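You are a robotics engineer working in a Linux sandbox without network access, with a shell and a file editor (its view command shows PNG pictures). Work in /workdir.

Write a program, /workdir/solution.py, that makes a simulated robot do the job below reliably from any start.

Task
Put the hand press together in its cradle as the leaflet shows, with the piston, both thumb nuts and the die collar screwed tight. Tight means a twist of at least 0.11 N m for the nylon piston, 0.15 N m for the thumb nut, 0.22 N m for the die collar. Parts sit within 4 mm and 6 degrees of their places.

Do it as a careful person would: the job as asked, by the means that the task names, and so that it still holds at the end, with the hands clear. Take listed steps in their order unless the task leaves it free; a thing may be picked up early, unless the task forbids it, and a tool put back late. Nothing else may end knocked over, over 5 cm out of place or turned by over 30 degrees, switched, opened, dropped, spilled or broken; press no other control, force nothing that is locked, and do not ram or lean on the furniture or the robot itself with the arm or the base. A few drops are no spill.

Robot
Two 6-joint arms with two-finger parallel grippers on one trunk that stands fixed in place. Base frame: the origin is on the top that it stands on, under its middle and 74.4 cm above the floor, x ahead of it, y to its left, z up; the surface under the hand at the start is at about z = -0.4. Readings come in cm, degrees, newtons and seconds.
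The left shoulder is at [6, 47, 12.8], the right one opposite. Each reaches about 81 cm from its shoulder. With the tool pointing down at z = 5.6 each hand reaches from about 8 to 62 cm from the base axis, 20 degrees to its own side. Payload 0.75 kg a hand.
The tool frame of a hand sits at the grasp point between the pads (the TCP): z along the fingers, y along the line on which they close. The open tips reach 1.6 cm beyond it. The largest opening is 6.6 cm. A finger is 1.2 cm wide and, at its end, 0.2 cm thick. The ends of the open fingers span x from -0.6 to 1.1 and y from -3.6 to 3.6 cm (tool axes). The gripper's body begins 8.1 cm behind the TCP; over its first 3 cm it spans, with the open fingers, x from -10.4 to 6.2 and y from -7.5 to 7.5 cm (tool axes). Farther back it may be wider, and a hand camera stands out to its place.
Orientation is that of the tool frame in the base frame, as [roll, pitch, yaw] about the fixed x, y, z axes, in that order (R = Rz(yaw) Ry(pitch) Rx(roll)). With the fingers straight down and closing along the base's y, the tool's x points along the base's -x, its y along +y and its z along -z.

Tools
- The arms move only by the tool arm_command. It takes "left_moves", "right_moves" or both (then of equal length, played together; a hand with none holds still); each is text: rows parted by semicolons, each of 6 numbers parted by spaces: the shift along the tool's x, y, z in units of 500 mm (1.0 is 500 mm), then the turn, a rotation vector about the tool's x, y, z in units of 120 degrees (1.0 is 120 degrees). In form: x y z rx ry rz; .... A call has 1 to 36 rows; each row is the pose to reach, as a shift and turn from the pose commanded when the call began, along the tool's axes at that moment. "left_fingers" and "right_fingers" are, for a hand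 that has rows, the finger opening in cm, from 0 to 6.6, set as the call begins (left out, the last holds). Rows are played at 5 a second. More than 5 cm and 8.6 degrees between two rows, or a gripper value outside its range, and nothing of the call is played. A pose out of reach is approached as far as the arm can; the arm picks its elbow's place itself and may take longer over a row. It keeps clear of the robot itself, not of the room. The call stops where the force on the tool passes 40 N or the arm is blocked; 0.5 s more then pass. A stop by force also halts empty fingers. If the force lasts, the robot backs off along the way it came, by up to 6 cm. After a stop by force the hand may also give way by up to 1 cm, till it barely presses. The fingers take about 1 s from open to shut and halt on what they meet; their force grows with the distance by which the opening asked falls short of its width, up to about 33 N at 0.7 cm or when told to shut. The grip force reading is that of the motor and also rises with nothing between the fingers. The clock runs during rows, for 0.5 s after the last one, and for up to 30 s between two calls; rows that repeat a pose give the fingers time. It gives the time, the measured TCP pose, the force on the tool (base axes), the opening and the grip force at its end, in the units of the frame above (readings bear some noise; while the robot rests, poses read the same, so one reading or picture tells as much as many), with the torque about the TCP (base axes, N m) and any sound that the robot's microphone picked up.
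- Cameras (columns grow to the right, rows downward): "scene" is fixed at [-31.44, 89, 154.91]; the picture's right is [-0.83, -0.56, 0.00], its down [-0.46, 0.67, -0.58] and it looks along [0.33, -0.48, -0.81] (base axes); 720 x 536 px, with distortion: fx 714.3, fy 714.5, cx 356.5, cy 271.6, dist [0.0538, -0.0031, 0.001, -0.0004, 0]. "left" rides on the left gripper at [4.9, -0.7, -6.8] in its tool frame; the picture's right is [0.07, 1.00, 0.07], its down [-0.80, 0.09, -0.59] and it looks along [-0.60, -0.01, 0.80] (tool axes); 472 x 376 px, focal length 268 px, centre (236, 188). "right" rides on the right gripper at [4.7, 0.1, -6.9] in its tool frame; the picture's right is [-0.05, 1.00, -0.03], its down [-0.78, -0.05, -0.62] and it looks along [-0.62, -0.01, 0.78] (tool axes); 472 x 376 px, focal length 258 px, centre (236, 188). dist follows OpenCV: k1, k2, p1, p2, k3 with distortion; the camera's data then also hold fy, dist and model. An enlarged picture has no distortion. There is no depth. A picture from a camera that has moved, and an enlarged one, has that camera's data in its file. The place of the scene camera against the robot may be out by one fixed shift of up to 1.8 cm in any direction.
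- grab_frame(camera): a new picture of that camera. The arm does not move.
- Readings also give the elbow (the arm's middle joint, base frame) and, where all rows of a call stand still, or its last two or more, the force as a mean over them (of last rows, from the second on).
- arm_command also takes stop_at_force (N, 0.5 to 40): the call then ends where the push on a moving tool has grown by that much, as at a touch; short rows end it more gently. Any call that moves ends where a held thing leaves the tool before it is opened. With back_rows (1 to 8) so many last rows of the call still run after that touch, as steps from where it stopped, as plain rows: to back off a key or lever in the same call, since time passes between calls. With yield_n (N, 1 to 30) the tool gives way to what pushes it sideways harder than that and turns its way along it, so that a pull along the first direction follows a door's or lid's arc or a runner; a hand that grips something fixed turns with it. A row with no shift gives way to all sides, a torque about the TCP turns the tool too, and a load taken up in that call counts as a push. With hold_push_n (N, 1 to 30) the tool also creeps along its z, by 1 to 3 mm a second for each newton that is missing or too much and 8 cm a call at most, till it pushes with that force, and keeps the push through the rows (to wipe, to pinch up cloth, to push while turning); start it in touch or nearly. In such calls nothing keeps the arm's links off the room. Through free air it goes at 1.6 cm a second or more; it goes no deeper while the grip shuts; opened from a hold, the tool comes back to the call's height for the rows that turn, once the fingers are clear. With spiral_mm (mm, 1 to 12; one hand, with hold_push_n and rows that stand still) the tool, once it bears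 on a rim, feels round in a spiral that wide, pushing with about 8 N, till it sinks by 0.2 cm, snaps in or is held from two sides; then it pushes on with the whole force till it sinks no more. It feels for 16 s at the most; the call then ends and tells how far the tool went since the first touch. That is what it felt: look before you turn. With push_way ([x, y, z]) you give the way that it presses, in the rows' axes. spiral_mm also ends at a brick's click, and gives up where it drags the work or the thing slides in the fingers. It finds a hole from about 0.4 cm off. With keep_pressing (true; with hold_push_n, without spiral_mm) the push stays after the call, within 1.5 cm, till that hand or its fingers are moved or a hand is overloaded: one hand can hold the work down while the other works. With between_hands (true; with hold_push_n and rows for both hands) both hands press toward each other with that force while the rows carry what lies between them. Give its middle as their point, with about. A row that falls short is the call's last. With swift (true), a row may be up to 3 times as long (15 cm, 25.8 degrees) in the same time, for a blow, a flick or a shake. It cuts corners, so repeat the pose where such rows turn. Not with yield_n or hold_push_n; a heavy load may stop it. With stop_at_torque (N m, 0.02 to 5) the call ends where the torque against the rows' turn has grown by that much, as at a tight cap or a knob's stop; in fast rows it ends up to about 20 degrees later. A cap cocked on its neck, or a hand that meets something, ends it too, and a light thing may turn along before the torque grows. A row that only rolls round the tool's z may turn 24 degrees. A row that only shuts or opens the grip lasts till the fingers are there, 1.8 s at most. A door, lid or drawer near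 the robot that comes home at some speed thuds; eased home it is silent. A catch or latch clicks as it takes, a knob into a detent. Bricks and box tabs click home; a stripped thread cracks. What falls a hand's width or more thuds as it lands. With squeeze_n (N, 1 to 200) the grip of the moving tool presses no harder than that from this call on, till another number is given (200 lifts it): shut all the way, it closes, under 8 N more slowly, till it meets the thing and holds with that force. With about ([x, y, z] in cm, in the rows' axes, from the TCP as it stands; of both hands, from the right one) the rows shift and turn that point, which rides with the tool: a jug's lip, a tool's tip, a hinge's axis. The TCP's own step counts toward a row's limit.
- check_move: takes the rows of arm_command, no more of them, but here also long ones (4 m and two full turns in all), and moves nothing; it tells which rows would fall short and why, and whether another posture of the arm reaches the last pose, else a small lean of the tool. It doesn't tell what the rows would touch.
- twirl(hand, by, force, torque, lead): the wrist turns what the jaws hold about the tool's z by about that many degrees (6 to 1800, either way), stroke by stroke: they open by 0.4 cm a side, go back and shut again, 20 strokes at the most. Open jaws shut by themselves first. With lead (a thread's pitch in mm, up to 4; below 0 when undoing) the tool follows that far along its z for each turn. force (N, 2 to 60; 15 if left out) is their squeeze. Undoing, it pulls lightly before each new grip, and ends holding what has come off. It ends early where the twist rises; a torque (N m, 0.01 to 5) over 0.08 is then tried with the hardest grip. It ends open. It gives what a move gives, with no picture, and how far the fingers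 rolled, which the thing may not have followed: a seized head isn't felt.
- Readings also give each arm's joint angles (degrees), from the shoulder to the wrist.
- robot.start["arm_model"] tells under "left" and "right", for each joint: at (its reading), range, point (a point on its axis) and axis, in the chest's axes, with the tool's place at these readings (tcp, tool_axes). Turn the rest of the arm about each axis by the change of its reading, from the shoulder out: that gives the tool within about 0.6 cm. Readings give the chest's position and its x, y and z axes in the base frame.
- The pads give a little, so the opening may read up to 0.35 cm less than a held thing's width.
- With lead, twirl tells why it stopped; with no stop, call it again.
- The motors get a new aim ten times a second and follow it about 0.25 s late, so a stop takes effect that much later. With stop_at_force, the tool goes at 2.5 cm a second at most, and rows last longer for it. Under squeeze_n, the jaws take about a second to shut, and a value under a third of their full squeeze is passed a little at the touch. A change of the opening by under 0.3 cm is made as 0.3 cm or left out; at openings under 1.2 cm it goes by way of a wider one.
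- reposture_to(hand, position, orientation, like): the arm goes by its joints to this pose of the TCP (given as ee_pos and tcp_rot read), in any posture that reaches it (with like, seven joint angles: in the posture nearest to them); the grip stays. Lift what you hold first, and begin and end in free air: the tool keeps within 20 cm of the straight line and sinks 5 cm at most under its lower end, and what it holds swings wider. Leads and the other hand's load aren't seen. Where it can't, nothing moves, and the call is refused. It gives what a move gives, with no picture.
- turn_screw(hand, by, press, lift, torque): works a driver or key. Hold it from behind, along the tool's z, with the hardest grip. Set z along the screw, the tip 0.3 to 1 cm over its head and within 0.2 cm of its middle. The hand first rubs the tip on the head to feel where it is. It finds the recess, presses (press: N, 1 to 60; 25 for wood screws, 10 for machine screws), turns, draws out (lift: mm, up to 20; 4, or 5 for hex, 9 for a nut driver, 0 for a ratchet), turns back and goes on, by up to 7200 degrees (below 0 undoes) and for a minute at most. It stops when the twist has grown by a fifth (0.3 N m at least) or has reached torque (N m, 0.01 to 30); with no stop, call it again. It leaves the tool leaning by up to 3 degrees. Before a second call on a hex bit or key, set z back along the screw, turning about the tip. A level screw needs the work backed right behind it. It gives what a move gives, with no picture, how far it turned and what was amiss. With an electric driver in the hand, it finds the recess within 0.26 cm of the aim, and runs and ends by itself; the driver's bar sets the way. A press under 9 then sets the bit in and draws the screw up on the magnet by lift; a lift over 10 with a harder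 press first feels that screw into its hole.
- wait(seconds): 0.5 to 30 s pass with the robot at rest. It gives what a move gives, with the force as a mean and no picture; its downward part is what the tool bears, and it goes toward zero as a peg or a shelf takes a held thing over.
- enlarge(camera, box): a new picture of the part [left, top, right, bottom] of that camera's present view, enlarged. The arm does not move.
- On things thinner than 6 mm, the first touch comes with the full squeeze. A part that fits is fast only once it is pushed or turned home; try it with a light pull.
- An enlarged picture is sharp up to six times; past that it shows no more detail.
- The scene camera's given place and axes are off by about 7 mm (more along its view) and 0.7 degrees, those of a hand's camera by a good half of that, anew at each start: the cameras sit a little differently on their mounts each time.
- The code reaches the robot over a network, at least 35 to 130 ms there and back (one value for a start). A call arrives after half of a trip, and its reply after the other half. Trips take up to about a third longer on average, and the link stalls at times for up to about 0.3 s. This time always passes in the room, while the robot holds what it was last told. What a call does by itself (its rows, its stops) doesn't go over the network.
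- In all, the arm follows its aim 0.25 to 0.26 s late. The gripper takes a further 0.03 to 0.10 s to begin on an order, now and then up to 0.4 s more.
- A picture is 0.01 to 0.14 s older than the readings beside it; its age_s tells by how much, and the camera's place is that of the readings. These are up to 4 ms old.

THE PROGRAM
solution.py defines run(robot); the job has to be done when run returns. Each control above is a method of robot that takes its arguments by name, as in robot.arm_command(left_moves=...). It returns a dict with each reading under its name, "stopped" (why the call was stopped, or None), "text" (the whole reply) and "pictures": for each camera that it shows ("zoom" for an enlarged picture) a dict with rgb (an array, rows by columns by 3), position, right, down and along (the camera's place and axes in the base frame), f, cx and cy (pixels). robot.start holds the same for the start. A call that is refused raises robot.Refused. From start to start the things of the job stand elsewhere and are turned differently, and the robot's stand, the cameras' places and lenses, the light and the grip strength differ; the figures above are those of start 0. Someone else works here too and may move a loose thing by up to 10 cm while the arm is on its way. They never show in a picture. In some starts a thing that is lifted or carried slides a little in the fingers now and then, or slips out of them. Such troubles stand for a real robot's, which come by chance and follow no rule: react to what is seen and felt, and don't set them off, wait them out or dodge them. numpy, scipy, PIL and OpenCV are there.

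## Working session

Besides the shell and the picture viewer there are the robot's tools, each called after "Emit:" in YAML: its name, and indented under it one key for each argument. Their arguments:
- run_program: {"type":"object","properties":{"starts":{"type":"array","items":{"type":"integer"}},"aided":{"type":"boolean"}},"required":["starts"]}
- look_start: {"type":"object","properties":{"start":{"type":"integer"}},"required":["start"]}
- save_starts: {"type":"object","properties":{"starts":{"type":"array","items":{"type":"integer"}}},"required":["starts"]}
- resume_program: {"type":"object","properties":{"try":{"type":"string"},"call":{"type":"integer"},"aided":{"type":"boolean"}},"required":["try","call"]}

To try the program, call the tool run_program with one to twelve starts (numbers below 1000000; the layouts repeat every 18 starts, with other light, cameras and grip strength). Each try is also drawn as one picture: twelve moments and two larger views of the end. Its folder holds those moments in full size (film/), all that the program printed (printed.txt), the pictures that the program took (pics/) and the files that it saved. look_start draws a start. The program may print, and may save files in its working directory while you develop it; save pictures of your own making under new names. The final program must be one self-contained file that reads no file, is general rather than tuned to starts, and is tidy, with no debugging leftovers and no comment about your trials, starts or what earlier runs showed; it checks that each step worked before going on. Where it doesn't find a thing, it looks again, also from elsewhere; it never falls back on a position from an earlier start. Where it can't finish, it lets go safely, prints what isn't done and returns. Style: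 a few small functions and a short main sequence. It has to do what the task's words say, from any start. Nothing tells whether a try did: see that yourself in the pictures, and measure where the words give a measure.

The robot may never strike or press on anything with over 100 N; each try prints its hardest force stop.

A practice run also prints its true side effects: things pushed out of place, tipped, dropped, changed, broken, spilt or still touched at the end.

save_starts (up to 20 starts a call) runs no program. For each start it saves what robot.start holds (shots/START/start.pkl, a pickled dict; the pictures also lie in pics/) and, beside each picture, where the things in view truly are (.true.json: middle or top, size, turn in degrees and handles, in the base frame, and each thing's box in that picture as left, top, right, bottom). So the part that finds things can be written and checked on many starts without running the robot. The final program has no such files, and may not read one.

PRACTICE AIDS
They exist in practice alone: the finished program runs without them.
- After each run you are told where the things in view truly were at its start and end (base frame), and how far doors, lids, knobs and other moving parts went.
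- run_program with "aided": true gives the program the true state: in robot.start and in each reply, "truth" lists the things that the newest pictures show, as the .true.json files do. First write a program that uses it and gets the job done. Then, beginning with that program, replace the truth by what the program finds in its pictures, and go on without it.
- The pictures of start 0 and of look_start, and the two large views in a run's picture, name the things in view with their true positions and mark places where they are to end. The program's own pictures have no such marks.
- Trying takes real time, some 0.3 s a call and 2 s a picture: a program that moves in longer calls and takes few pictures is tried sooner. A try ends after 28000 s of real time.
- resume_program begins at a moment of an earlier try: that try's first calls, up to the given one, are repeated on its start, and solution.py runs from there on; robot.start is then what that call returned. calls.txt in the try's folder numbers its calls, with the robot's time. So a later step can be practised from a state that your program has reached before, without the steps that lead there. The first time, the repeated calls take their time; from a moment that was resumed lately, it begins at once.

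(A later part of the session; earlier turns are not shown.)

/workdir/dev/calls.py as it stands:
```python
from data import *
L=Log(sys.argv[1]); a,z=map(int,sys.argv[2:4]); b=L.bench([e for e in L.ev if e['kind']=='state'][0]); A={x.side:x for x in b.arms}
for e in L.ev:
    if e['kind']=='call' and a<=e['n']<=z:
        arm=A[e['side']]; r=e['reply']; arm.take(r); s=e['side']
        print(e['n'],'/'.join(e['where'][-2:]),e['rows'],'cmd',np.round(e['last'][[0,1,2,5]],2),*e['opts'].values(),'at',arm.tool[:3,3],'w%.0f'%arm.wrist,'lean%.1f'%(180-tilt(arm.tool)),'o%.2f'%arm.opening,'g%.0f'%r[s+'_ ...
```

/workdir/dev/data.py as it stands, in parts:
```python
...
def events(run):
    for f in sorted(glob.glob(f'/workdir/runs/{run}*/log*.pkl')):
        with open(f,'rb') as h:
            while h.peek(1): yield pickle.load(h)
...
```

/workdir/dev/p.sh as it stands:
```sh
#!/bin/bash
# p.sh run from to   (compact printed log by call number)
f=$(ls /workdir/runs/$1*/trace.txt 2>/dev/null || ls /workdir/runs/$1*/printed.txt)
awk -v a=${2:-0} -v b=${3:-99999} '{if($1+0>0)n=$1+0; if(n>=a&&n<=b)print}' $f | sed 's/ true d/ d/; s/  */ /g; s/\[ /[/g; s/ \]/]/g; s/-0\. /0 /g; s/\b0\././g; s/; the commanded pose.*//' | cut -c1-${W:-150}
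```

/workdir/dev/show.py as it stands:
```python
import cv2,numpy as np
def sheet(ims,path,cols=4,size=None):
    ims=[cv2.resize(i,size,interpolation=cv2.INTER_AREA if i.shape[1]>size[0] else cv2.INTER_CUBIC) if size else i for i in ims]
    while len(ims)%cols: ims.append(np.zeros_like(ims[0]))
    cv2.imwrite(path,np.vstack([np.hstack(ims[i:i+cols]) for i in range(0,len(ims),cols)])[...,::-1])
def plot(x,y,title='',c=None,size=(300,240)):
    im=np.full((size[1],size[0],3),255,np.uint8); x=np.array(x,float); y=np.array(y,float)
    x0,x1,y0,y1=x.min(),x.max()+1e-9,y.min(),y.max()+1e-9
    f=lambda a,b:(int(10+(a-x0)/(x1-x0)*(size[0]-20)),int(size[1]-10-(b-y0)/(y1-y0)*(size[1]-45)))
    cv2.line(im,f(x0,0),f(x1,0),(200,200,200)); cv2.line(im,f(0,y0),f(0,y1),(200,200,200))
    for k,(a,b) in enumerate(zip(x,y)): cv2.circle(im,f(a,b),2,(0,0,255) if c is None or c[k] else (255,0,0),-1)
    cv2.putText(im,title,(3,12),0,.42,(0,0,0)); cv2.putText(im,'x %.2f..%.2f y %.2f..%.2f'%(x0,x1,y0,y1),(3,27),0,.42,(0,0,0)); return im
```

```bash
cd /workdir/dev; python3 - <<'EOF'
from data import *
for run in ('038_start152','038_start146','038_start160','038_start154'):
  for e in events(run):
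    if e['kind']=='call' and e['reply']['stopped']: print(run,e['n'],e['t'],e['where'],e['reply']['stopped'][:150])
EOF
grep -h TEXT ../runs/038*/printed.txt | cut -c1-150 | head -20; sed -n 460,464p ../runs/038_start152/calls.txt; ls ../runs/038_start152/film; python3 calls.py 038_start146 1880 1935 | sed 's/  */ /g' | cut -c1-130
```

```text
038_start152 462 586.2 ['install', 'finish', 'screw', 'roll'] stopped in row 12 (left hand): the held thing left the tool; the commanded pose is now the measured one
038_start146 288 297.2 ['pick', 'withdraw', 'move', 'follow'] stopped in row 5 (right hand): the held thing left the tool; the commanded pose is now the measured one
038_start146 459 442.5 ['stage', 'set_down', 'sink', 'follow'] stopped in row 2 (right hand): the force on the tool passed its limit at 40 N (the readings are from after the stop); the commanded pose is now the me
038_start146 1921 2305.5 ['tighten', 'twist', 'r', 'roll'] stopped in row 3 (right hand): the held thing left the tool; the commanded pose is now the measured one
038_start146 1990 2408.8 ['screw', 'settle', 'move', 'follow'] stopped in row 3 (right hand): the force on the tool passed its limit at 42 N (the readings are from after the stop); the commanded pose is now the me
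038_start160 455 552.2 ['install', 'finish', 'screw', 'roll'] stopped in row 19 (left hand): the held thing left the tool; the commanded pose is now the measured one
038_start160 1491 1844.2 ['install', 'finish', 'screw', 'roll'] stopped in row 7 (right hand): the held thing left the tool; the commanded pose is now the measured one
038_start160 1498 1854.7 ['install', 'finish', 'screw', 'roll'] stopped in row 7 (right hand): the held thing left the tool; the commanded pose is now the measured one
038_start160 3539 2407.4 ['set_down', 'go', 'move', 'follow'] stopped in row 8 (left hand): the held thing left the tool; the commanded pose is now the measured one
1311  1490       TEXT right hand out of reach, approached as far as the arm can: row 1 (row 1: the arm can't take that pose from this posture; short b
1343  1528       TEXT right hand out of reach, approached as far as the arm can: row 1 (row 1: the arm can't take that pose from this posture; short b
1375  1566       TEXT right hand out of reach, approached as far as the arm can: row 1 (row 1: the arm can't take that pose from this posture; short b
460 581.3 s arm_command
461 583.1 s arm_command
462 586.2 s arm_command
463 588.0 s arm_command
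464 590.6 s arm_command
00_0s.png
01_38s.png
02_93s.png
03_143s.png
04_225s.png
05_326s.png
06_507s.png
07_695s.png
08_860s.png
09_1011s.png
10_1247s.png
11_1413s.png
1880 screw/roll 23 cmd [ 0. 0. 0. -45.8] at [ 27.24 -14.28 14.34] w154 lean0.2 o3.74 g7 F [ 0 -1 0] tw0.03 
1881 screw/grip 4 cmd [0. 0. 0. 0.] 200 4.552918692070877 at [ 27.26 -14.29 14.33] w155 lean0.2 o4.56 g0 F [-1 -1 1] tw0.00 
1882 screw/roll 18 cmd [ 0. 0. 0. 50.2] at [ 27.17 -14.26 14.31] w-154 lean0.3 o4.56 g0 F [0 1 0] tw-0.03 
1883 move/follow 2 cmd [ 0.05 0.04 0. -1.88] at [ 27.09 -14.21 14.31] w-157 lean0.3 o4.56 g0 F [1 2 1] tw0.03 
1884 move/follow 2 cmd [0.09 0.13 0. 0.43] at [ 27.2 -14.2 14.3] w-157 lean0.0 o4.56 g0 F [2 3 2] tw-0.01 
1885 screw/grip 4 cmd [0. 0. 0. 0.] 6 0.0 at [ 27.3 -14.26 14.3 ] w-157 lean0.2 o3.84 g5 F [-1 0 1] tw-0.04 
1886 screw/roll 23 cmd [ 0. 0. 0. -48.3] at [ 27.28 -14.32 14.24] w154 lean0.2 o3.74 g7 F [ 0 -2 0] tw0.04 
1887 screw/grip 4 cmd [0. 0. 0. 0.] 200 4.552918692070877 at [ 27.33 -14.3 14.21] w155 lean0.2 o4.56 g0 F [2 0 1] tw-0.02 
1888 screw/roll 18 cmd [ 0. 0. 0. 50.] at [ 27.3 -14.3 14.17] w-155 lean0.2 o4.56 g0 F [-1 0 -1] tw0.02 
1889 move/follow 2 cmd [-0.03 -0.06 0. -2.28] at [ 27.31 -14.29 14.17] w-157 lean0.1 o4.56 g0 F [1 0 1] tw0.02 
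1890 screw/grip 4 cmd [0. 0. 0. 0.] 6 0.0 at [ 27.38 -14.33 14.17] w-157 lean0.1 o3.84 g4 F [1 4 3] tw-0.05 
1891 screw/roll 23 cmd [ 0. 0. 0. -47.8] at [ 27.29 -14.32 14.09] w154 lean0.1 o3.74 g6 F [2 2 0] tw0.02 
1892 screw/grip 4 cmd [0. 0. 0. 0.] 200 4.552918692070877 at [ 27.27 -14.31 14.09] w155 lean0.1 o4.56 g0 F [1 3 2] tw0.02 
1893 screw/roll 18 cmd [ 0. 0. 0. 50.3] at [ 27.26 -14.34 14.08] w-154 lean0.1 o4.56 g0 F [2 4 2] tw-0.05 
1894 move/follow 2 cmd [ 0.02 -0.07 -0. -2.28] at [ 27.27 -14.34 14.08] w-157 lean0.1 o4.56 g0 F [-1 -1 -1] tw0.02 
1895 screw/grip 4 cmd [0. 0. 0. 0.] 6 0.0 at [ 27.3 -14.35 14.07] w-157 lean0.2 o3.88 g6 F [ 0 -2 1] tw0.06 
1896 screw/roll 23 cmd [ 0. 0. 0. -47.9] at [ 27.32 -14.18 14.1 ] w155 lean0.3 o3.74 g6 F [4 4 1] tw0.04 
1897 screw/grip 4 cmd [0. 0. 0. 0.] 200 4.552918692070877 at [ 27.25 -14.32 14.12] w155 lean0.1 o4.52 g0 F [ 0 -1 -2] tw0.02 
1898 screw/roll 18 cmd [ 0. 0. 0. 50.2] at [ 27.29 -14.3 14.12] w-155 lean0.0 o4.52 g0 F [0 2 0] tw0.00 
1899 move/follow 2 cmd [-0.04 -0.05 -0. -2.28] at [ 27.28 -14.3 14.12] w-157 lean0.1 o4.52 g0 F [1 0 0] tw0.01 
1900 r/roll 3 cmd [0. 0. 0. 2.9] at [ 27.26 -14.28 14.12] w-155 lean0.1 o4.52 g0 F [2 2 0] tw0.07 
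1901 r/roll 3 cmd [0. 0. 0. 2.9] at [ 27.3 -14.3 14.12] w-151 lean0.1 o4.52 g0 F [2 3 0] tw-0.03 
1902 r/roll 3 cmd [0. 0. 0. 2.9] at [ 27.27 -14.29 14.12] w-149 lean0.1 o4.52 g0 F [ 1 2 -1] tw0.04 
1903 tighten/grip 4 cmd [0. 0. 0. 0.] 200 0.0 at [ 27.38 -14.33 14.11] w-149 lean0.1 o3.77 g26 F [0 0 0] tw0.07 
1904 r/roll 3 cmd [0. 0. 0. 2.9] at [ 27.37 -14.33 14.11] w-146 lean0.1 o3.77 g26 F [2 2 2] tw0.12 
1905 r/roll 3 cmd [0. 0. 0. 2.9] at [ 27.37 -14.33 14.11] w-144 lean0.2 o3.77 g26 F [1 0 1] tw0.21 
1906 r/roll 3 cmd [0. 0. 0. 2.9] at [ 27.38 -14.33 14.11] w-142 lean0.2 o3.77 g26 F [2 2 2] tw0.28 
1907 r/roll 3 cmd [0. 0. 0. 2.9] at [ 27.38 -14.33 14.11] w-139 lean0.2 o3.77 g26 F [2 0 0] tw0.36 
1908 r/roll 3 cmd [0. 0. 0. 2.9] at [ 27.39 -14.34 14.11] w-137 lean0.2 o3.77 g26 F [2 0 0] tw0.40 
1909 r/roll 3 cmd [0. 0. 0. 2.9] at [ 27.42 -14.34 14.11] w-133 lean0.2 o3.77 g26 F [ 2 -1 1] tw0.35 
1910 r/roll 3 cmd [0. 0. 0. 2.9] at [ 27.56 -14.42 14.12] w-129 lean0.3 o3.74 g25 F [ 3 -1 1] tw0.11 
1911 r/roll 3 cmd [0. 0. 0. 2.9] at [ 27.65 -14.44 14.13] w-126 lean0.5 o3.71 g24 F [3 1 2] tw0.12 
1912 r/roll 3 cmd [0. 0. 0. 2.9] at [ 27.7 -14.48 14.14] w-123 lean0.7 o3.67 g23 F [4 1 1] tw0.19 
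1913 r/roll 3 cmd [0. 0. 0. 2.9] at [ 27.74 -14.5 14.14] w-121 lean0.7 o3.67 g23 F [4 0 3] tw0.27 
1914 r/roll 3 cmd [0. 0. 0. 2.9] at [ 27.8 -14.52 14.13] w-118 lean0.6 o3.67 g23 F [4 1 2] tw0.28 
1915 r/roll 3 cmd [0. 0. 0. 2.9] at [ 27.92 -14.63 14.12] w-114 lean0.6 o3.60 g21 F [4 0 1] tw0.15 
1916 r/roll 3 cmd [0. 0. 0. 2.9] at [ 28.05 -14.74 14.11] w-110 lean0.7 o3.43 g22 F [4 0 2] tw-0.05 
1917 r/roll 3 cmd [0. 0. 0. 2.9] at [ 28.1 -14.79 14.11] w-108 lean0.6 o3.37 g26 F [4 0 2] tw-0.01 
1918 r/roll 3 cmd [0. 0. 0. 2.9] at [ 28.16 -14.81 14.11] w-105 lean0.6 o3.30 g24 F [ 4 -1 2] tw0.07 
1919 r/roll 3 cmd [0. 0. 0. 2.9] at [ 28.2 -14.85 14.11] w-103 lean0.7 o3.26 g23 F [ 5 -3 1] tw0.19 
1920 r/roll 3 cmd [0. 0. 0. 2.9] at [ 28.25 -14.95 14.1 ] w-100 lean0.7 o3.20 g22 F [ 4 -3 1] tw0.14 
1921 r/roll 3 cmd [0. 0. 0. 2.9] at [ 29.22 -15.51 14.15] w-96 lean1.4 o0.00 g19 F [-1 0 0] tw0.01 stopped in row 3 (right hand): 
1922 r/roll 3 cmd [0. 0. 0. 2.9] at [ 29.27 -15.55 14.15] w-93 lean1.5 o0.00 g19 F [-2 -3 -1] tw0.01 
1923 screw/grip 4 cmd [0. 0. 0. 0.] 12 0.0 at [ 29.27 -15.54 14.15] w-93 lean1.5 o0.00 g20 F [-1 -3 -2] tw0.05 
1924 screw/roll 19 cmd [ 0. 0. 0. -111.7] at [ 29.37 -15.76 14.22] w155 lean1.6 o0.00 g19 F [ 1 -2 2] tw0.01 
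1925 screw/grip 4 cmd [0. 0. 0. 0.] 200 4.552918692070877 at [ 31. -16.47 14.52] w156 lean2.8 o4.32 g0 F [11 -1 5] tw-0.11 
1926 screw/roll 18 cmd [ 0. 0. 0. 49.5] at [ 29.2 -15.32 14.47] w-155 lean1.4 o4.56 g0 F [-1 -2 1] tw0.01 
1927 move/follow 4 cmd [-1.17 -1.89 0.33 -4.62] at [ 27.41 -14.35 14.17] w-157 lean0.7 o4.56 g0 F [0 0 2] tw-0.03 
1928 move/follow 2 cmd [-0.1 -0.17 0.1 -0.09] at [ 27.06 -14.31 13.93] w-158 lean0.5 o4.56 g0 F [-2 -2 0] tw0.04 
1929 move/follow 2 cmd [ 0.17 0.07 -0.14 0.53] at [ 27.12 -14.36 13.86] w-157 lean0.4 o4.56 g0 F [-2 -2 1] tw-0.01 
1930 move/follow 2 cmd [ 0.15 -0. -0.21 0.23] at [ 27.13 -14.37 13.86] w-157 lean0.4 o4.56 g0 F [-2 -2 0] tw-0.03 
1931 move/follow 2 cmd [ 0.14 -0.02 -0.21 -0.07] at [ 27.21 -14.26 14. ] w-157 lean0.2 o4.56 g0 F [-3 -4 -2] tw-0.05 
1932 r/roll 3 cmd [0. 0. 0. 2.9] at [ 27.24 -14.28 14.01] w-154 lean0.2 o4.56 g0 F [-1 -1 -2] tw0.00 
1933 r/roll 3 cmd [0. 0. 0. 2.9] at [ 27.26 -14.28 14.01] w-152 lean0.2 o4.56 g0 F [-1 -2 0] tw0.00 
1934 r/roll 3 cmd [0. 0. 0. 2.9] at [ 27.27 -14.28 14.01] w-148 lean0.2 o4.56 g0 F [-2 -1 0] tw-0.02 
1935 tighten/grip 4 cmd [0. 0. 0. 0.] 200 0.0 at [ 27.26 -14.29 13.99] w-148 lean0.2 o0.00 g20 F [-1 -2 -1] tw-0.01 
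```

View /workdir/runs/038_start152/film.png

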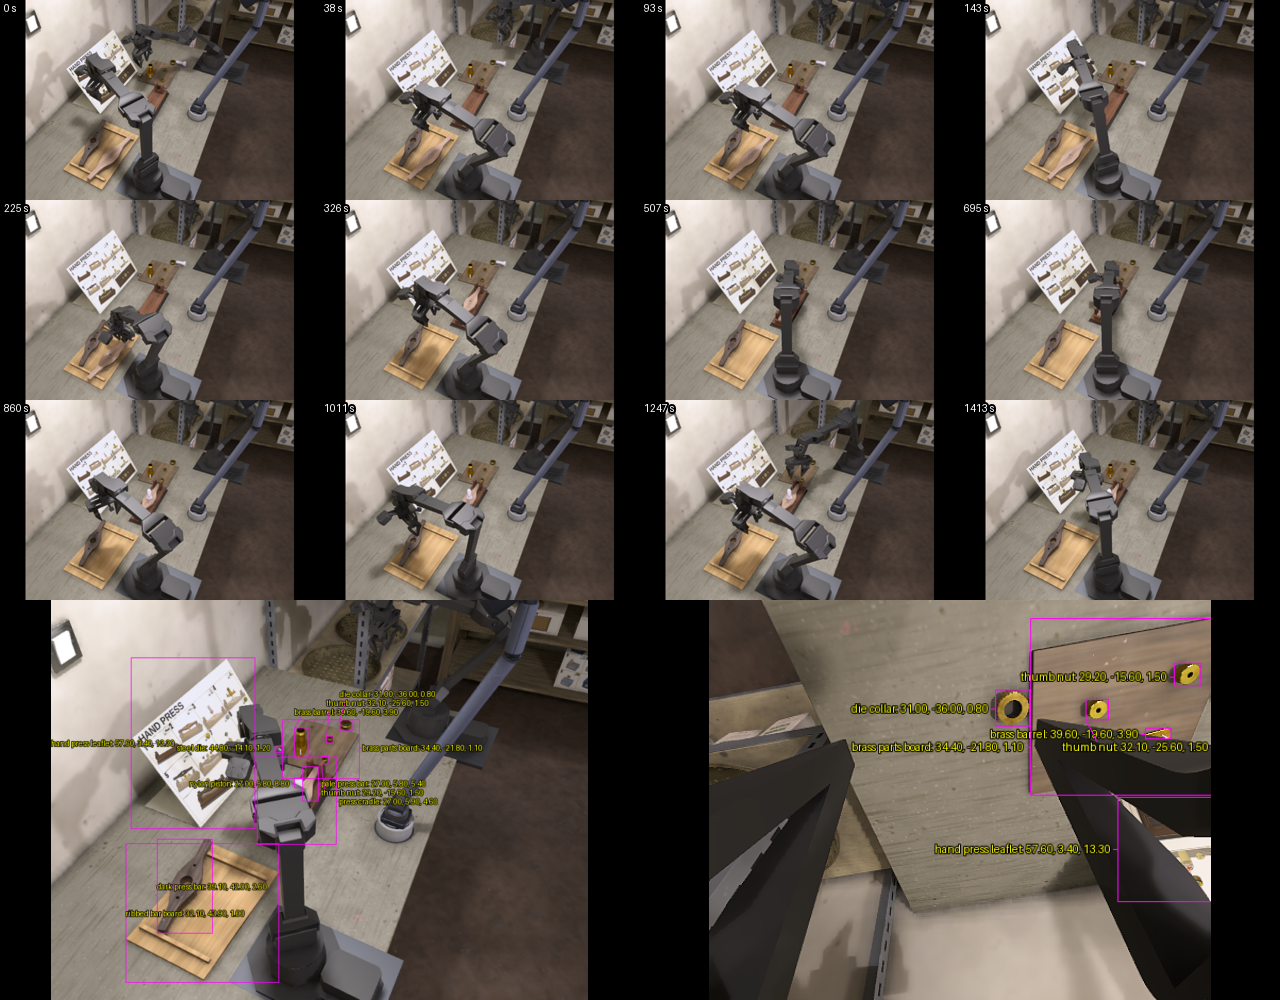

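```bash
cd /workdir/dev; grep -l twirl ../exp/* ; python3 calls.py 038_start144 792 1044 | grep "6 0.0 at" | sed 's/  */ /g; s/.*at//' | awk 'NR%2==0' | cut -c1-80;  python3 calls.py 038_start144 1005 1036 | sed 's/  */ /g' | cut -c1-130
```

```text
../exp/e3.py
 [28.64 2.9 11.15] w-56 lean0.1 o1.98 g8 F [ -5 -11 -7] tw-0.00 
 [28.77 3.06 10.26] w-56 lean0.2 o1.98 g7 F [ 6 13 2] tw-0.00 
 [28.68 3.17 10.63] w-56 lean0.2 o2.02 g7 F [ -4 -10 0] tw-0.00 
 [28.85 2.92 10.7 ] w-56 lean0.2 o2.00 g4 F [4 8 0] tw0.00 
 [28.73 3.05 10.56] w-56 lean0.1 o2.09 g6 F [1 2 0] tw-0.05 
 [28.83 3.06 10.68] w-56 lean0.4 o2.00 g5 F [3 8 0] tw-0.05 
 [28.86 2.99 10.66] w-55 lean0.3 o1.91 g6 F [-2 -5 0] tw-0.04 
 [28.78 2.97 10.34] w-55 lean0.2 o1.98 g8 F [ 0 -3 0] tw0.01 
 [28.76 2.98 10.47] w-56 lean0.2 o2.00 g6 F [-4 -9 0] tw0.04 
 [28.68 2.99 10.47] w-55 lean0.2 o2.00 g6 F [ 7 15 2] tw0.00 
 [28.8 2.99 10.34] w-55 lean0.2 o1.98 g6 F [3 7 3] tw0.02 
 [28.86 2.93 10.15] w-56 lean0.2 o1.94 g6 F [1 1 0] tw0.00 
 [28.78 3.14 10.53] w-55 lean0.3 o2.07 g4 F [1 2 0] tw0.01 
 [28.86 3.01 10.03] w-56 lean0.3 o1.98 g8 F [1 4 0] tw0.01 
 [28.83 2.95 10.41] w-56 lean0.1 o1.96 g6 F [-1 -4 0] tw0.03 
 [28.82 2.96 10.38] w-55 lean0.1 o1.98 g5 F [1 2 1] tw-0.02 
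 [28.86 2.9 10.02] w-56 lean0.3 o1.98 g8 F [-3 -8 0] tw-0.00 
1005 screw/grip 4 cmd [0. 0. 0. 0.] 6 0.0 at [28.95 2.83 10.33] w-55 lean0.2 o1.89 g7 F [-2 -8 -1] tw0.03 
1006 screw/roll 7 cmd [ 0. 0. 0. 66.83] at [28.37 2.97 10.29] w11 lean0.4 o1.89 g7 F [2 5 6] tw0.03 
1007 screw/grip 4 cmd [0. 0. 0. 0.] 200 2.837825429587779 at [28.49 3. 10.29] w12 lean0.2 o2.79 g0 F [ 0 -1 0] tw0.00 
1008 screw/roll 6 cmd [ 0. 0. 0. -69.57] at [28.54 2.96 10.32] w-58 lean0.2 o2.79 g0 F [-1 -1 -1] tw-0.01 
1009 move/follow 2 cmd [ 0.01 -0.14 0. 2.33] at [28.64 3.19 10.38] w-56 lean0.5 o2.79 g0 F [2 3 1] tw0.01 
1010 move/follow 2 cmd [0.15 0.07 0.06 0.42] at [28.56 3.01 10.38] w-56 lean0.0 o2.79 g0 F [-2 -4 -1] tw0.03 
1011 screw/grip 4 cmd [0. 0. 0. 0.] 6 0.0 at [28.82 2.96 10.38] w-55 lean0.1 o1.98 g5 F [1 2 1] tw-0.02 
1012 screw/roll 7 cmd [ 0. 0. 0. 67.13] at [28.34 3.06 10.4 ] w12 lean0.2 o1.98 g5 F [-1 3 1] tw0.04 
1013 screw/grip 4 cmd [0. 0. 0. 0.] 200 2.837825429587779 at [28.61 2.92 10.38] w12 lean0.2 o2.88 g0 F [-2 -6 -1] tw-0.03 
1014 screw/roll 6 cmd [ 0. 0. 0. -69.87] at [28.65 2.96 10.38] w-58 lean0.1 o2.88 g0 F [-2 -3 0] tw-0.02 
1015 move/follow 2 cmd [-0.06 -0.04 -0. 2.23] at [28.68 3.02 10.53] w-56 lean0.1 o2.88 g0 F [ -6 -10 -2] tw-0.02 
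1016 move/follow 2 cmd [-0.02 0.01 0.15 0.43] at [28.7 3.06 10.53] w-56 lean0.2 o2.88 g0 F [1 2 0] tw0.01 
1017 move/follow 2 cmd [0. 0.05 0.15 0.42] at [28.7 3.05 10.49] w-55 lean0.2 o2.88 g0 F [-3 -5 0] tw-0.02 
1018 screw/grip 4 cmd [0. 0. 0. 0.] 6 0.0 at [28.9 2.94 10.32] w-55 lean0.1 o1.89 g5 F [ -4 -10 0] tw0.04 
1019 screw/roll 7 cmd [ 0. 0. 0. 66.63] at [28.35 2.95 10.17] w12 lean0.8 o1.87 g4 F [-3 -2 2] tw0.07 
1020 screw/grip 4 cmd [0. 0. 0. 0.] 200 2.837825429587779 at [28.49 3.05 10.18] w12 lean0.5 o2.86 g0 F [-1 -3 1] tw0.04 
1021 screw/roll 6 cmd [ 0. 0. 0. -69.97] at [28.6 3.05 9.92] w-58 lean0.2 o2.86 g0 F [0 2 0] tw-0.03 
1022 move/follow 2 cmd [ 0.05 -0.04 0. 2.32] at [28.6 3.02 10. ] w-56 lean0.4 o2.86 g0 F [-4 -8 -2] tw0.03 
1023 screw/grip 4 cmd [0. 0. 0. 0.] 6 0.0 at [28.86 2.9 10.02] w-56 lean0.3 o1.98 g8 F [-3 -8 0] tw-0.00 
1024 screw/roll 7 cmd [ 0. 0. 0. 67.83] at [28.2 2.79 9.98] w11 lean1.4 o1.80 g4 F [-4 -9 2] tw0.23 
1025 screw/grip 4 cmd [0. 0. 0. 0.] 200 2.837825429587779 at [28.53 2.96 10.01] w12 lean0.5 o2.79 g0 F [ 0 -2 0] tw0.01 
1026 screw/roll 6 cmd [ 0. 0. 0. -69.87] at [28.66 2.99 9.98] w-58 lean0.2 o2.79 g0 F [0 2 0] tw-0.01 
1027 move/follow 2 cmd [-0.03 -0.02 -0. 2.32] at [28.66 2.99 9.98] w-56 lean0.3 o2.79 g0 F [-1 0 1] tw-0.00 
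1028 screw/grip 4 cmd [0. 0. 0. 0.] 6 0.0 at [28.87 2.89 10. ] w-56 lean0.3 o1.96 g7 F [1 1 2] tw0.01 
1029 screw/roll 7 cmd [ 0. 0. 0. 67.43] at [28.24 2.42 10. ] w5 lean2.0 o1.14 g0 F [-3 -7 -1] tw0.03 stopped in row 7 (right hand)
1030 screw/grip 4 cmd [0. 0. 0. 0.] 200 2.837825429587779 at [28.27 2.42 10.02] w5 lean2.0 o2.86 g0 F [2 4 1] tw0.04 
1031 screw/roll 6 cmd [ 0. 0. 0. -62.87] at [28.8 2.08 9.97] w-52 lean2.3 o2.93 g1 F [-1 0 6] tw-0.80 
1032 move/follow 3 cmd [-0.91 -0.32 -0.04 1.92] at [28.62 3.04 10.01] w-55 lean0.3 o2.88 g0 F [1 1 0] tw-0.02 
1033 move/follow 2 cmd [ 0.03 -0.03 0.04 4.91] at [28.55 3.08 10.01] w-51 lean0.2 o2.90 g1 F [-3 -8 -3] tw-0.02 
1034 r/roll 3 cmd [0. 0. 0. 2.9] at [28.51 3.1 10.01] w-48 lean0.2 o2.88 g1 F [-2 -7 -2] tw0.01 
1035 r/roll 3 cmd [0. 0. 0. 2.9] at [28.46 3.1 10.02] w-45 lean0.1 o2.88 g1 F [-2 -7 -2] tw-0.01 
1036 r/roll 3 cmd [0. 0. 0. 2.9] at [28.42 3.2 10.02] w-42 lean0.3 o2.88 g0 F [1 1 0] tw0.03 
```

```bash
cd /workdir; W=135 dev/p.sh 038_start146 159 640 | grep -v attempt
```

```text
 160 161 scan 30
 160 161 survey table .18 size 1.004 real 287 crad .62 (27,-15) t0 | dark .67 (27,22) t0 | pale .83 (17,24) t0 | barr .74 (44,-33) t0 |
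 160 161 ===== pale bar real 287
 175 200 see l pale bar 3 m0.81 at [17.13 24.17 3.32] moved [. -.03 .] tilt .5 d[.2 -.1 .1] tilt 0 yaw 78.0
 179 200 pick left pale bar lean 0 strain .4
 187 208 see l pale bar 1 m0.82 at [17.11 24.1 3.29] moved [-.01 -.07 -.02] tilt .6 d[.2 -.2 .1] tilt 0 yaw 78.0
 191 214 sink .80 [.04 .04 -.88] push 4
 197 217 hand pale bar m0.91 open .17 shift [-.02 .05 .11] turn [. .2 -.3] d[.3 -.1 .1] tilt 1 yaw 78.0
 209 228 hand pale bar m0.55 open .17 shift [-.03 .01 -.51] turn [-.2 -2. .] d[.6 0 1.2] tilt 3 yaw 98.0
 215 238 sink 1.54 [.03 -.16 -1.08] push 1
 218 243 set down pale bar [15.08 -12.18 1.44]
 237 261 see r cradle 3 m0.68 at [27.31 -14.56 4.65] moved [-.01 .04 -.02] tilt .5 d[.5 .1 .2] tilt 0 yaw -81.0
 252 269 see r pale bar 3 m0.61 at [15. -11.91 1.14] moved [-.08 .27 -.3] tilt 1.1 d[.5 .1 -.1] tilt 0 yaw 99.0
 267 276 see r pale bar 3 m0.62 at [14.99 -11.91 1.16] moved [-.01 0 .02] tilt 1.1 d[.5 .1 -.] tilt 0 yaw 99.0
 271 276 pick right pale bar lean 0 strain 11.2
 282 288 see r pale bar 1 m0.68 at [15.02 -11.81 1.15] moved [.03 .1 -.01] tilt .7 d[.5 .2 -.] tilt 0 yaw 99.0
 286 293 sink .83 [-.03 -.06 -.89] push 4
pale bar: the right arm was stopped: stopped in row 5 (right hand): the held thing left the tool
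 307 311 see r cradle 3 m0.67 at [27.3 -14.58 4.67] moved [-.01 -.02 .02] tilt .4 d[.5 .1 .2] tilt 0 yaw -81.0
 322 319 see r pale bar 3 m0.70 at [15.19 -12.64 1.14] moved [.43 -.13 -.3] tilt .8 d[.5 .1 -.1] tilt 0 yaw 100.0
 323 319 pick right pale bar lean 0 strain 11.6
 333 330 see r pale bar 1 m0.68 at [15.19 -12.55 1.14] moved [0 .1 .] tilt .7 d[.5 .2 -.1] tilt 0 yaw 100.0
 341 339 sink .70 [.15 .33 -.7] push 2
 347 342 hand pale bar m0.59 open .20 shift [-.09 -.05 -.11] turn [-.4 -.4 .] d[.4 .2 -.] tilt 1 yaw 100.0
 353 346 hand pale bar m0.72 open .20 shift [.01 -.01 .01] turn [.2 .2 -.1] d[.4 .3 .2] tilt 1 yaw 99.0
 355 350 home 0 [0 .02 -.07] [.1 .3 -.2] elbow 114
 359 350 hand pale bar m0.71 open .20 shift [.04 . -.02] turn [. . .] d[.5 .2 .1] tilt 1 yaw 99.0
 363 356 sink 1.99 [.09 -.14 -1.99] push 3
 367 356 hand pale bar m0.74 open .20 shift [-.05 0 .04] turn [. . .] d[.4 .2 .2] tilt 0 yaw 99.0
 379 370 sink 3.40 [.02 .13 -3.36] push 7
 383 370 hand pale bar m0.71 open .20 shift [.01 .03 .01] turn [-.1 .6 -.1] d[.4 .2 .1] tilt 0 yaw 99.0
 383 370 lower pale bar True height -.09
 412 384 see r pale bar 3 m0.78 at [27.3 -14.66 5.47] moved [.03 -.08 -.06] tilt 1.0 d[.5 .1 .2] tilt 0 yaw 99.0
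 412 384 see r cradle 3 m0.70 at [27.3 -14.54 4.68] moved [0 .04 .02] tilt .5 d[.5 .2 .2] tilt 0 yaw -81.0
 412 384 finish pale bar True [-.13 -.03 -.08] tilt 1.0 yaw -.0
 412 384 ===== piston real 533
 418 394 see r piston 3 m0.68 at [43.55 -50.5 2.45] moved [.02 -.02 -.01] tilt 95.7 d[.5 .2 .3] tilt 96 yaw -71.0
 424 394 pick right piston lean 55 strain 2.7
 431 409 see r piston 1 m0.78 at [43.55 -50.55 2.39] moved [. -.06 -.06] tilt 97.3 d[.6 .1 .3] tilt 96 yaw -71.0
 440 420 sink .69 [.13 -.04 -.68] push -1
 443 423 hand piston m0.71 open -.18 shift [-.03 -.03 .03] turn [0 -.9 .1] d[.5 .1 .2] tilt 97 yaw -66.0
 453 434 hand piston m0.70 open -.18 shift [-.09 -.01 -.03] turn [.1 2.2 -.3] d[.5 .2 .3] tilt 2 yaw -74.0
piston: the right arm was stopped: stopped in row 2 (right hand): the force on the tool passed its limit at 40 N (the readings are from
 465 447 hand piston m0.61 open -.18 shift [-.18 . -.11] turn [.1 -.3 -.3] d[.5 .1 .3] tilt 2 yaw -74.0
 471 455 sink 1.81 [.11 .01 -1.42] push 11
 473 458 set down piston [24.53 -42.29 3.5]
 492 474 see r pale bar 3 m0.75 at [27.3 -14.68 5.48] moved [0 -.02 .01] tilt 2.0 d[.5 .1 .2] tilt 0 yaw 99.0
 498 483 see r piston 3 m0.41 at [24.44 -42.36 3.56] moved [-.09 -.07 .06] tilt .6 d[.5 .1 .4] tilt 0 yaw -74.0
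 499 483 pick right piston lean 0 strain .0
 503 490 see r piston 1 m0.73 at [24.48 -42.42 3.52] moved [.04 -.05 -.04] tilt .1 d[.6 .1 .3] tilt 0 yaw -74.0
 508 497 sink .79 [-.09 -.04 -.88] push 3
 512 501 hand piston m0.68 open -.18 shift [-.07 .01 .09] turn [-.3 .5 .1] d[.6 .1 .2] tilt 1 yaw -74.0
 516 508 hand piston m0.68 open -.18 shift [0 -.05 .05] turn [.1 .1 .] d[.5 .2 .1] tilt 1 yaw -37.0
 518 511 home 0 [-.04 -.02 -.] [.1 -.1 -.1] elbow 100
 519 511 hand piston m0.69 open -.18 shift [-.03 -.02 -.02] turn [. 0 .] d[.4 .2 .1] tilt 1 yaw -37.0
 525 519 sink 1.46 [.08 .03 -1.21] push 2
 526 519 hand piston m0.72 open -.18 shift [.03 0 -.] turn [.3 1.1 -.1] d[.5 .1 .1] tilt 0 yaw -36.0
 526 519 lower piston True height .48
 546 531 see r piston 3 m0.47 at [27.24 -14.66 9.39] moved [-.01 .02 .24] tilt .6 d[.4 .1 .2] tilt 0 yaw -36.0
 546 531 see r pale bar 3 m0.78 at [27.27 -14.71 5.49] moved [-.03 -.03 .02] tilt 2.1 d[.5 .1 .2] tilt 0 yaw 99.0
 546 531 begun piston [.03 -.06 .59] tilt .6 yaw 29.0
 597 651 tighten True [.04 .02 .07 .17 .18 .19 .25 .28]
 616 660 see r piston 3 m0.43 at [27.19 -14.62 8.9] moved [-.06 .04 .11] tilt .6 d[.4 .2 .2] tilt 0 yaw -44.0
 616 660 see r pale bar 3 m0.73 at [27.23 -14.67 5.52] moved [-.04 .04 .03] tilt 1.7 d[.4 .1 .2] tilt 0 yaw 99.0
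 616 660 finish piston True [.04 -.03 .08] tilt .6 yaw 19.1
 616 660 ===== barrel real 858
 632 666 see r pale bar 3 m0.75 at [27.22 -14.66 5.52] moved [-.01 .01 -.] tilt 1.6 d[.4 .1 .2] tilt 0 yaw 99.0
 639 676 see r barrel 3 m0.70 at [43.96 -33.41 4.22] moved [-.02 . .06] tilt .3 d[.5 .2 .4] tilt 0 yaw -54.0
 640 676 pick right barrel lean 0 strain .0
```

```bash
cd /workdir; W=135 dev/p.sh 038_start146 640 1880 | grep -v "attempt\|hand\|1 m0"; cd dev;  python3 calls.py 038_start146 283 289 | sed 's/  */ /g' | cut -c1-130; python3 calls.py 038_start146 452 473 | sed 's/  */ /g' | cut -c1-130; grep -n -B3 -A3 twirl ../exp/e3.py | cut -c1-200
```

```text
 640 676 pick right barrel lean 0 strain .0
 650 688 sink .77 [.07 .04 -.92] push 3
 662 714 home 3 [-.04 .02 .28] [.6 -.2 -.1] elbow 93
 668 722 sink 2.31 [.02 -.05 -2.36] push 2
 681 736 sink 3.76 [.08 .08 -3.76] push 2
 682 736 lower barrel True height .08
 706 748 see r barrel 3 m0.71 at [27.1 -14.65 10.03] moved [.07 .03 .08] tilt .5 d[.4 .2 .2] tilt 0 yaw -83.0
 706 748 see r pale bar 3 m0.82 at [27.21 -14.68 5.49] moved [-.01 -.03 -.03] tilt 1.1 d[.4 .1 .2] tilt 0 yaw 99.0
 706 748 finish barrel False [.03 -.05 .11] tilt .5 yaw -1.5
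 723 756 see r pale bar 3 m0.84 at [27.2 -14.69 5.52] moved [-.01 -.01 .03] tilt 1.4 d[.4 .1 .2] tilt 0 yaw 99.0
 729 762 see r barrel 3 m0.73 at [27.1 -14.65 10.03] moved [0 0 -.] tilt .6 d[.4 .2 .2] tilt 0 yaw -83.0
 730 762 pick right barrel lean 0 strain .0
 740 775 sink .73 [.01 .05 -.86] push 4
 749 791 home 1 [.01 -.05 -.13] [-.2 . -.1] elbow 90
 754 796 sink 1.91 [.15 .04 -1.87] push 2
 765 809 sink 3.86 [.03 .02 -3.61] push 3
 766 809 lower barrel True height .13
 786 821 see r barrel 3 m0.67 at [27.21 -14.64 10.03] moved [.17 .07 .08] tilt .6 d[.4 .2 .2] tilt 0 yaw -81.0
 786 821 see r pale bar 3 m0.76 at [27.26 -14.75 5.49] moved [.06 -.06 -.03] tilt 1.1 d[.5 .1 .2] tilt 0 yaw 99.0
 786 821 finish barrel True [.11 -.13 .11] tilt .6 yaw -.0
 786 821 ===== dark bar real 1071
 804 840 see l dark bar 3 m0.77 at [27.18 21.6 2.81] moved [. -.01 .12] tilt .3 d[.3 0 .3] tilt 0 yaw 73.0
 808 840 pick left dark bar lean 0 strain .3
 820 853 sink .71 [.02 .01 -.66] push 3
 846 879 sink 1.39 [.01 -.2 -1.26] push 3
 849 883 set down dark bar [15.07 -12.27 .81]
 859 902 see r barrel 3 m0.70 at [27.22 -14.64 10.07] moved [.01 0 .03] tilt .6 d[.4 .2 .3] tilt 0 yaw -81.0
 874 909 see r dark bar 3 m0.63 at [15. -12.07 .64] moved [-.07 .2 -.16] tilt 1.0 d[.5 .1 .1] tilt 0 yaw 99.0
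 875 909 pick right dark bar lean 0 strain 8.6
 888 926 sink .75 [.03 .1 -.78] push 4
 905 948 home 2 [.04 -.03 .06] [-.2 -.2 .] elbow 109
 912 952 sink .81 [.06 .01 -.9] push 5
 916 952 lower dark bar True height 5.68
 955 978 see r dark bar 3 m0.71 at [27.24 -14.78 13.56] moved [.05 -.14 -.09] tilt .3 d[.3 .2 .2] tilt 1 yaw 99.0
 955 978 see r barrel 3 m0.00 at [27.22 -14.64 10.07] moved [. . .] tilt .6 d[.3 .4 .3] tilt 0 yaw -81.0
 955 978 begun dark bar [-.15 -.03 5.65] tilt .3 yaw -.3
 958 985 home 0 [.03 .01 -.01] [.1 .2 .] elbow 95
 973 1005 sink 6.45 [-.05 -.05 -6.17] push 2
 992 1016 see r dark bar 3 m0.70 at [27.25 -14.68 7.82] moved [. .09 -.09] tilt .5 d[.4 .1 .1] tilt 0 yaw 99.0
 992 1016 see r barrel 3 m0.66 at [27.24 -14.67 10.04] moved [.02 -.03 -.03] tilt .5 d[.4 .1 .2] tilt 0 yaw -81.0
 992 1016 finish dark bar True [-.02 -.03 -.06] tilt .5 yaw .4
 992 1016 ===== nut real 1309
1000 1024 see r barrel 3 m0.61 at [27.24 -14.66 10.06] moved [-.01 .01 .02] tilt .5 d[.4 .1 .3] tilt 0 yaw -81.0
1009 1036 see r nut 3 m0.61 at [28.09 -34.31 .93] moved [0 -.01 .04] tilt 1.6 d[.6 .2 .2] tilt 0 yaw -27.0
1010 1036 pick right nut lean 0 strain 3.0
1020 1051 sink .82 [-.05 -.02 -.87] push 4
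1032 1077 home 2 [0 -.03 -.08] [-.1 .1 -.] elbow 87
1039 1083 sink 1.03 [.07 .09 -1.01] push 6
1040 1083 lower nut True height .49
1064 1100 see r nut 3 m0.59 at [26.52 -9.75 9.83] moved [0 .05 -.03] tilt .6 d[.4 .2 .1] tilt 0 yaw 163.0
1064 1100 see r dark bar 3 m0.64 at [27.2 -14.66 7.82] moved [-.04 .01 -.02] tilt 1.5 d[.4 .1 .1] tilt 0 yaw 99.0
1064 1100 begun nut [.04 -.09 .61] tilt .6 yaw 34.6
1308 1484 tighten False [. .05 . .09 .06 .17 .19 .21 .25 .25 .28 .22 .11 .05 .06 .08 .04 .12 .18 .22 .11 .12]
1340 1523 tighten False [-.04 .07 -.04 .03 .04 .08 .17 .17 .19 .23 .26 .24 .15 -.03 .04 .02 .04 .15 .17 .16 .33 .35]
1372 1562 tighten False [.03 0 .04 .1 .01 -.03 .02 .08 .1 .18 .18 .25 .26 .24 .26 .14 .19 -.02 .07 .11 .19 .16]
1389 1582 tighten True [-.01 0 .01 .22 .23 .3 .34]
1411 1593 see r nut 3 m0.64 at [26.64 -9.36 9.14] moved [.13 .39 -.08] tilt 1.2 d[.4 .1 .1] tilt 0 yaw -153.0
1411 1593 see r dark bar 3 m0.64 at [27.28 -14.28 7.82] moved [.08 .38 .] tilt 1.3 d[.5 .1 .1] tilt 0 yaw 99.0
1411 1593 finish nut True [.05 -.11 -.08] tilt 1.2 yaw 38.4
1411 1593 ===== nut real 2101
1419 1601 see r barrel 3 m0.66 at [27.28 -14.26 10.04] moved [.04 .01 -.] tilt .5 d[.4 .1 .2] tilt 0 yaw -83.0
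1425 1610 see r nut 3 m0.63 at [49.66 -44.71 1.84] moved [-.03 .01 .06] tilt .5 d[.6 .2 .4] tilt 0 yaw -118.0
1426 1610 pick right nut lean 0 strain .5
1437 1625 sink .78 [.08 0 -.94] push 2
1448 1647 home 2 [-.05 -.03 .15] [.1 -.3 -.2] elbow 110
1456 1654 sink 1.28 [.14 -.07 -1.36] push 7
1457 1654 lower nut True height .44
1479 1666 see r nut 3 m0.61 at [27.98 -19.13 9.85] moved [.06 .01 -.02] tilt 2.3 d[.5 .2 .2] tilt 0 yaw -30.0
1479 1666 see r dark bar 3 m0.62 at [27.32 -14.27 7.86] moved [.03 .01 .04] tilt .4 d[.4 .1 .2] tilt 0 yaw 99.0
1479 1666 begun nut [.01 .05 .54] tilt 2.3 yaw -62.5
1697 2010 tighten False [.03 -.02 .04 .01 .03 -.01 .03 . .02 0 .1 .01 -.03 -.02 -.01 .06 .1 .02 .08 .02 .01 .05]
1719 2036 tighten True [.01 -.03 -.05 .01 .03 . -.01 -.01 .06 .13 .1 .12 .15 .17 .27 .31]
1741 2048 see r nut 3 m0.62 at [27.95 -19.15 9.2] moved [-.03 -.03 -.11] tilt 1.8 d[.4 .2 .1] tilt 0 yaw 28.0
1741 2048 see r dark bar 3 m0.67 at [27.3 -14.28 7.83] moved [-.02 -.01 -.03] tilt .3 d[.5 .2 .1] tilt 0 yaw 98.0
1741 2048 finish nut True [-.01 .05 -.08] tilt 1.8 yaw -61.5
1741 2048 ===== die real 2650
1749 2056 see r barrel 3 m0.61 at [27.27 -14.27 10.03] moved [-.04 -.01 -.02] tilt .5 d[.4 .2 .2] tilt 0 yaw -83.0
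1755 2067 see r die 3 m0.51 at [50.08 -56.46 1.11] moved [.02 -.02 .06] tilt .7 d[.6 .2 .4] tilt 0 yaw 147.0
1756 2067 pick right die lean 0 strain .7
1771 2086 sink .61 [. -.01 -.5] push -2
1782 2115 home 4 [.03 .01 -.07] [.2 -.1 -.1] elbow 94
1785 2118 sink .80 [-.01 .01 -.77] push 3
1786 2118 lower die True height .08
1806 2130 see r die 3 m0.54 at [27.23 -14.23 13.35] moved [-.02 .04 -.24] tilt .5 d[.3 .2 .2] tilt 0 yaw -118.0
1806 2130 see r dark bar 3 m0.67 at [27.28 -14.28 7.83] moved [. 0 .02] tilt .3 d[.5 .2 .1] tilt 0 yaw 98.0
1806 2130 finish die True [.05 .03 -.06] tilt .5 yaw 3.3
1806 2130 ===== collar real 2722
1813 2137 see r die 3 m0.59 at [27.22 -14.23 13.35] moved [0 0 -.] tilt .3 d[.3 .2 .2] tilt 0 yaw -118.0
1820 2148 see r collar 3 m0.65 at [34.79 -42.78 1.82] moved [-.01 0 .02] tilt .7 d[.5 .2 .3] tilt 0 yaw -64.0
1821 2148 pick right collar lean 0 strain 2.7
1830 2159 sink .75 [.06 0 -.81] push 4
1843 2190 home 4 [.01 .01 -.11] [-.2 .3 -.1] elbow 93
1850 2198 sink 1.90 [.03 -.17 -1.79] push -3
1851 2198 lower collar True height .48
1872 2211 see r collar 3 m0.62 at [27.23 -14.27 13.38] moved [.02 -.05 -.] tilt .4 d[.4 .2 .1] tilt 0 yaw -10.0
1872 2211 see r dark bar 3 m0.68 at [27.28 -14.3 7.8] moved [. -.02 -.03] tilt .5 d[.5 .2 .1] tilt 0 yaw 99.0
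1872 2211 begun collar [.04 .02 .48] tilt .4 yaw 27.2
283 move/follow 5 cmd [-0.12 0.05 1.35 0.16] at [ 16.26 -19.75 3.43] w-30 lean2.1 o3.20 g0 F [-1 1 4] tw0.08 
284 move/follow 3 cmd [0.44 0.12 0.95 0.22] at [ 16.23 -20.15 2.5 ] w-30 lean1.2 o3.20 g0 F [1 2 3] tw-0.01 
285 sink/follow 5 cmd [-0.02 0.02 0.6 -0.01] at [ 16.21 -20.2 1.86] w-30 lean1.2 o3.20 g0 F [1 1 3] tw-0.02 
286 sink/follow 2 cmd [-0.01 0.01 0.2 -0. ] at [ 16.2 -20.22 1.6 ] w-30 lean1.2 o3.20 g0 F [0 1 4] tw-0.00 
287 pick/grip 4 cmd [0. 0. 0. 0.] 200 0.0 at [ 16.2 -20.23 1.56] w-30 lean1.1 o2.38 g26 F [-1 -1 2] tw-0.04 
288 move/follow 5 cmd [ 0.08 -0.07 -2.99 0.07] at [ 16.04 -20.82 3.86] w-31 lean1.5 o0.00 g20 F [1 3 0] tw-0.01 stopped in row 5 (
289 empty_hands/grip 4 cmd [0. 0. 0. 0.] 200 0.0 at [ 16.04 -20.81 3.86] w-31 lean1.5 o0.00 g21 F [1 2 2] tw0.02 
452 move/follow 3 cmd [2.35 0.36 2.02 0.81] at [ 24.12 -42.36 6.46] w-156 lean53.6 o2.01 g26 F [ 1 -1 3] tw-0.01 
454 move/follow 7 cmd [1.75 0.12 1.21 0.77] at [ 24.02 -42.45 4.39] w-160 lean56.2 o2.01 g26 F [1 0 2] tw0.02 
455 sink/follow 5 cmd [ 0.49 0.01 0.33 -0.02] at [ 24.12 -42.51 3.81] w-161 lean56.2 o2.01 g26 F [ 1 -1 3] tw0.01 
456 sink/follow 5 cmd [ 0.49 0.01 0.33 -0.02] at [ 24.06 -42.46 3.35] w-162 lean56.5 o2.01 g26 F [-1 -3 11] tw0.04 
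457 sink/follow 4 cmd [ 0.38 0.01 0.25 -0.01] at [ 24.05 -42.48 3.24] w-163 lean57.1 o2.01 g26 F [-2 -8 25] tw-0.08 
458 sink/follow 3 cmd [ 0.3 0.01 0.19 -0.01] at [ 24.03 -42.41 3.06] w-163 lean57.5 o2.01 g26 F [-2 -6 30] tw-0.03 
459 sink/follow 2 cmd [ 0.15 0. 0.09 -0. ] at [ 24.04 -42.42 3.04] w-164 lean57.8 o2.01 g26 F [ 2 -1 4] tw0.05 stopped in row 2 (r
460 empty_hands/grip 4 cmd [0. 0. 0. 0.] 200 0.0 at [ 24.04 -42.42 3.05] w-164 lean57.8 o2.01 g26 F [1 0 4] tw0.05 
463 move/follow 5 cmd [-2.51 -0.06 -1.56 0.08] at [ 23.81 -42.25 5.74] w-159 lean58.2 o2.01 g26 F [-1 1 -6] tw0.02 
464 go/travel 2 cmd [-0.31 -0.22 -0.53 -0.47] at [ 24.09 -42.52 6.35] w-157 lean56.3 o2.01 g26 F [ 0 0 -6] tw0.02 
466 move/follow 7 cmd [ 1.84 -0. 1.3 -0.11] at [ 24.5 -42.75 4.49] w-160 lean55.1 o2.01 g26 F [ 1 -1 2] tw0.01 
467 sink/follow 5 cmd [ 0.49 0.01 0.34 -0.02] at [ 24.55 -42.75 3.87] w-161 lean55.1 o2.01 g25 F [ 1 -2 2] tw0.04 
468 sink/follow 5 cmd [ 0.49 0.01 0.34 -0.02] at [ 24.57 -42.7 3.22] w-162 lean55.0 o2.01 g26 F [ 2 -1 2] tw0.00 
469 sink/follow 4 cmd [ 0.44 0.01 0.3 -0.01] at [ 24.6 -42.73 3.07] w-162 lean55.6 o2.01 g26 F [-1 -7 19] tw-0.05 
470 sink/follow 3 cmd [ 0.32 0.01 0.22 -0.01] at [ 24.6 -42.74 3.05] w-162 lean55.9 o2.01 g26 F [-4 -8 34] tw-0.06 
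471 move/follow 2 cmd [-0.58 -0.02 -0.38 0.02] at [ 24.61 -42.74 3.06] w-162 lean55.9 o2.01 g26 F [ 2 -5 11] tw0.02 
472 release/grip 4 cmd [0. 0. 0. 0.] 200 2.988511398679959 at [ 24.56 -42.66 2.93] w-162 lean55.4 o3.03 g0 F [ 3 -2 1] tw0.00 
473 move/follow 5 cmd [-2.45 -0.07 -1.66 0.08] at [ 24.16 -42.46 5.63] w-158 lean55.8 o3.03 g0 F [ 1 -1 -5] tw-0.03 
30-    pickle.dump((cr.pose,bar.pose,held),open('state.pkl','wb'))
31-    R.move(raised(goal@inv(held),-1.6),pace=.25,stop_at_force=6); say(R,'down'); print(v6(inv(goal)@R.tool@held))
32-    for k in range(3):
33:        extra(R.take(robot.twirl(hand='right',by=360,force=15,torque=.16,lead=1.5))); say(R,'twirl'); print(v6(inv(goal)@R.tool@held))
34-    R.move(raised(R.tool,4),WIDE); v=R.wide_view(); p=fit(pi.at(goal),[v],[.3,.3,1,2,2,1,.001],[1,.6,.4,.2,.1]); snap(v,[p,bar],'end'); print(v6(inv(goal)@p.pose))
```

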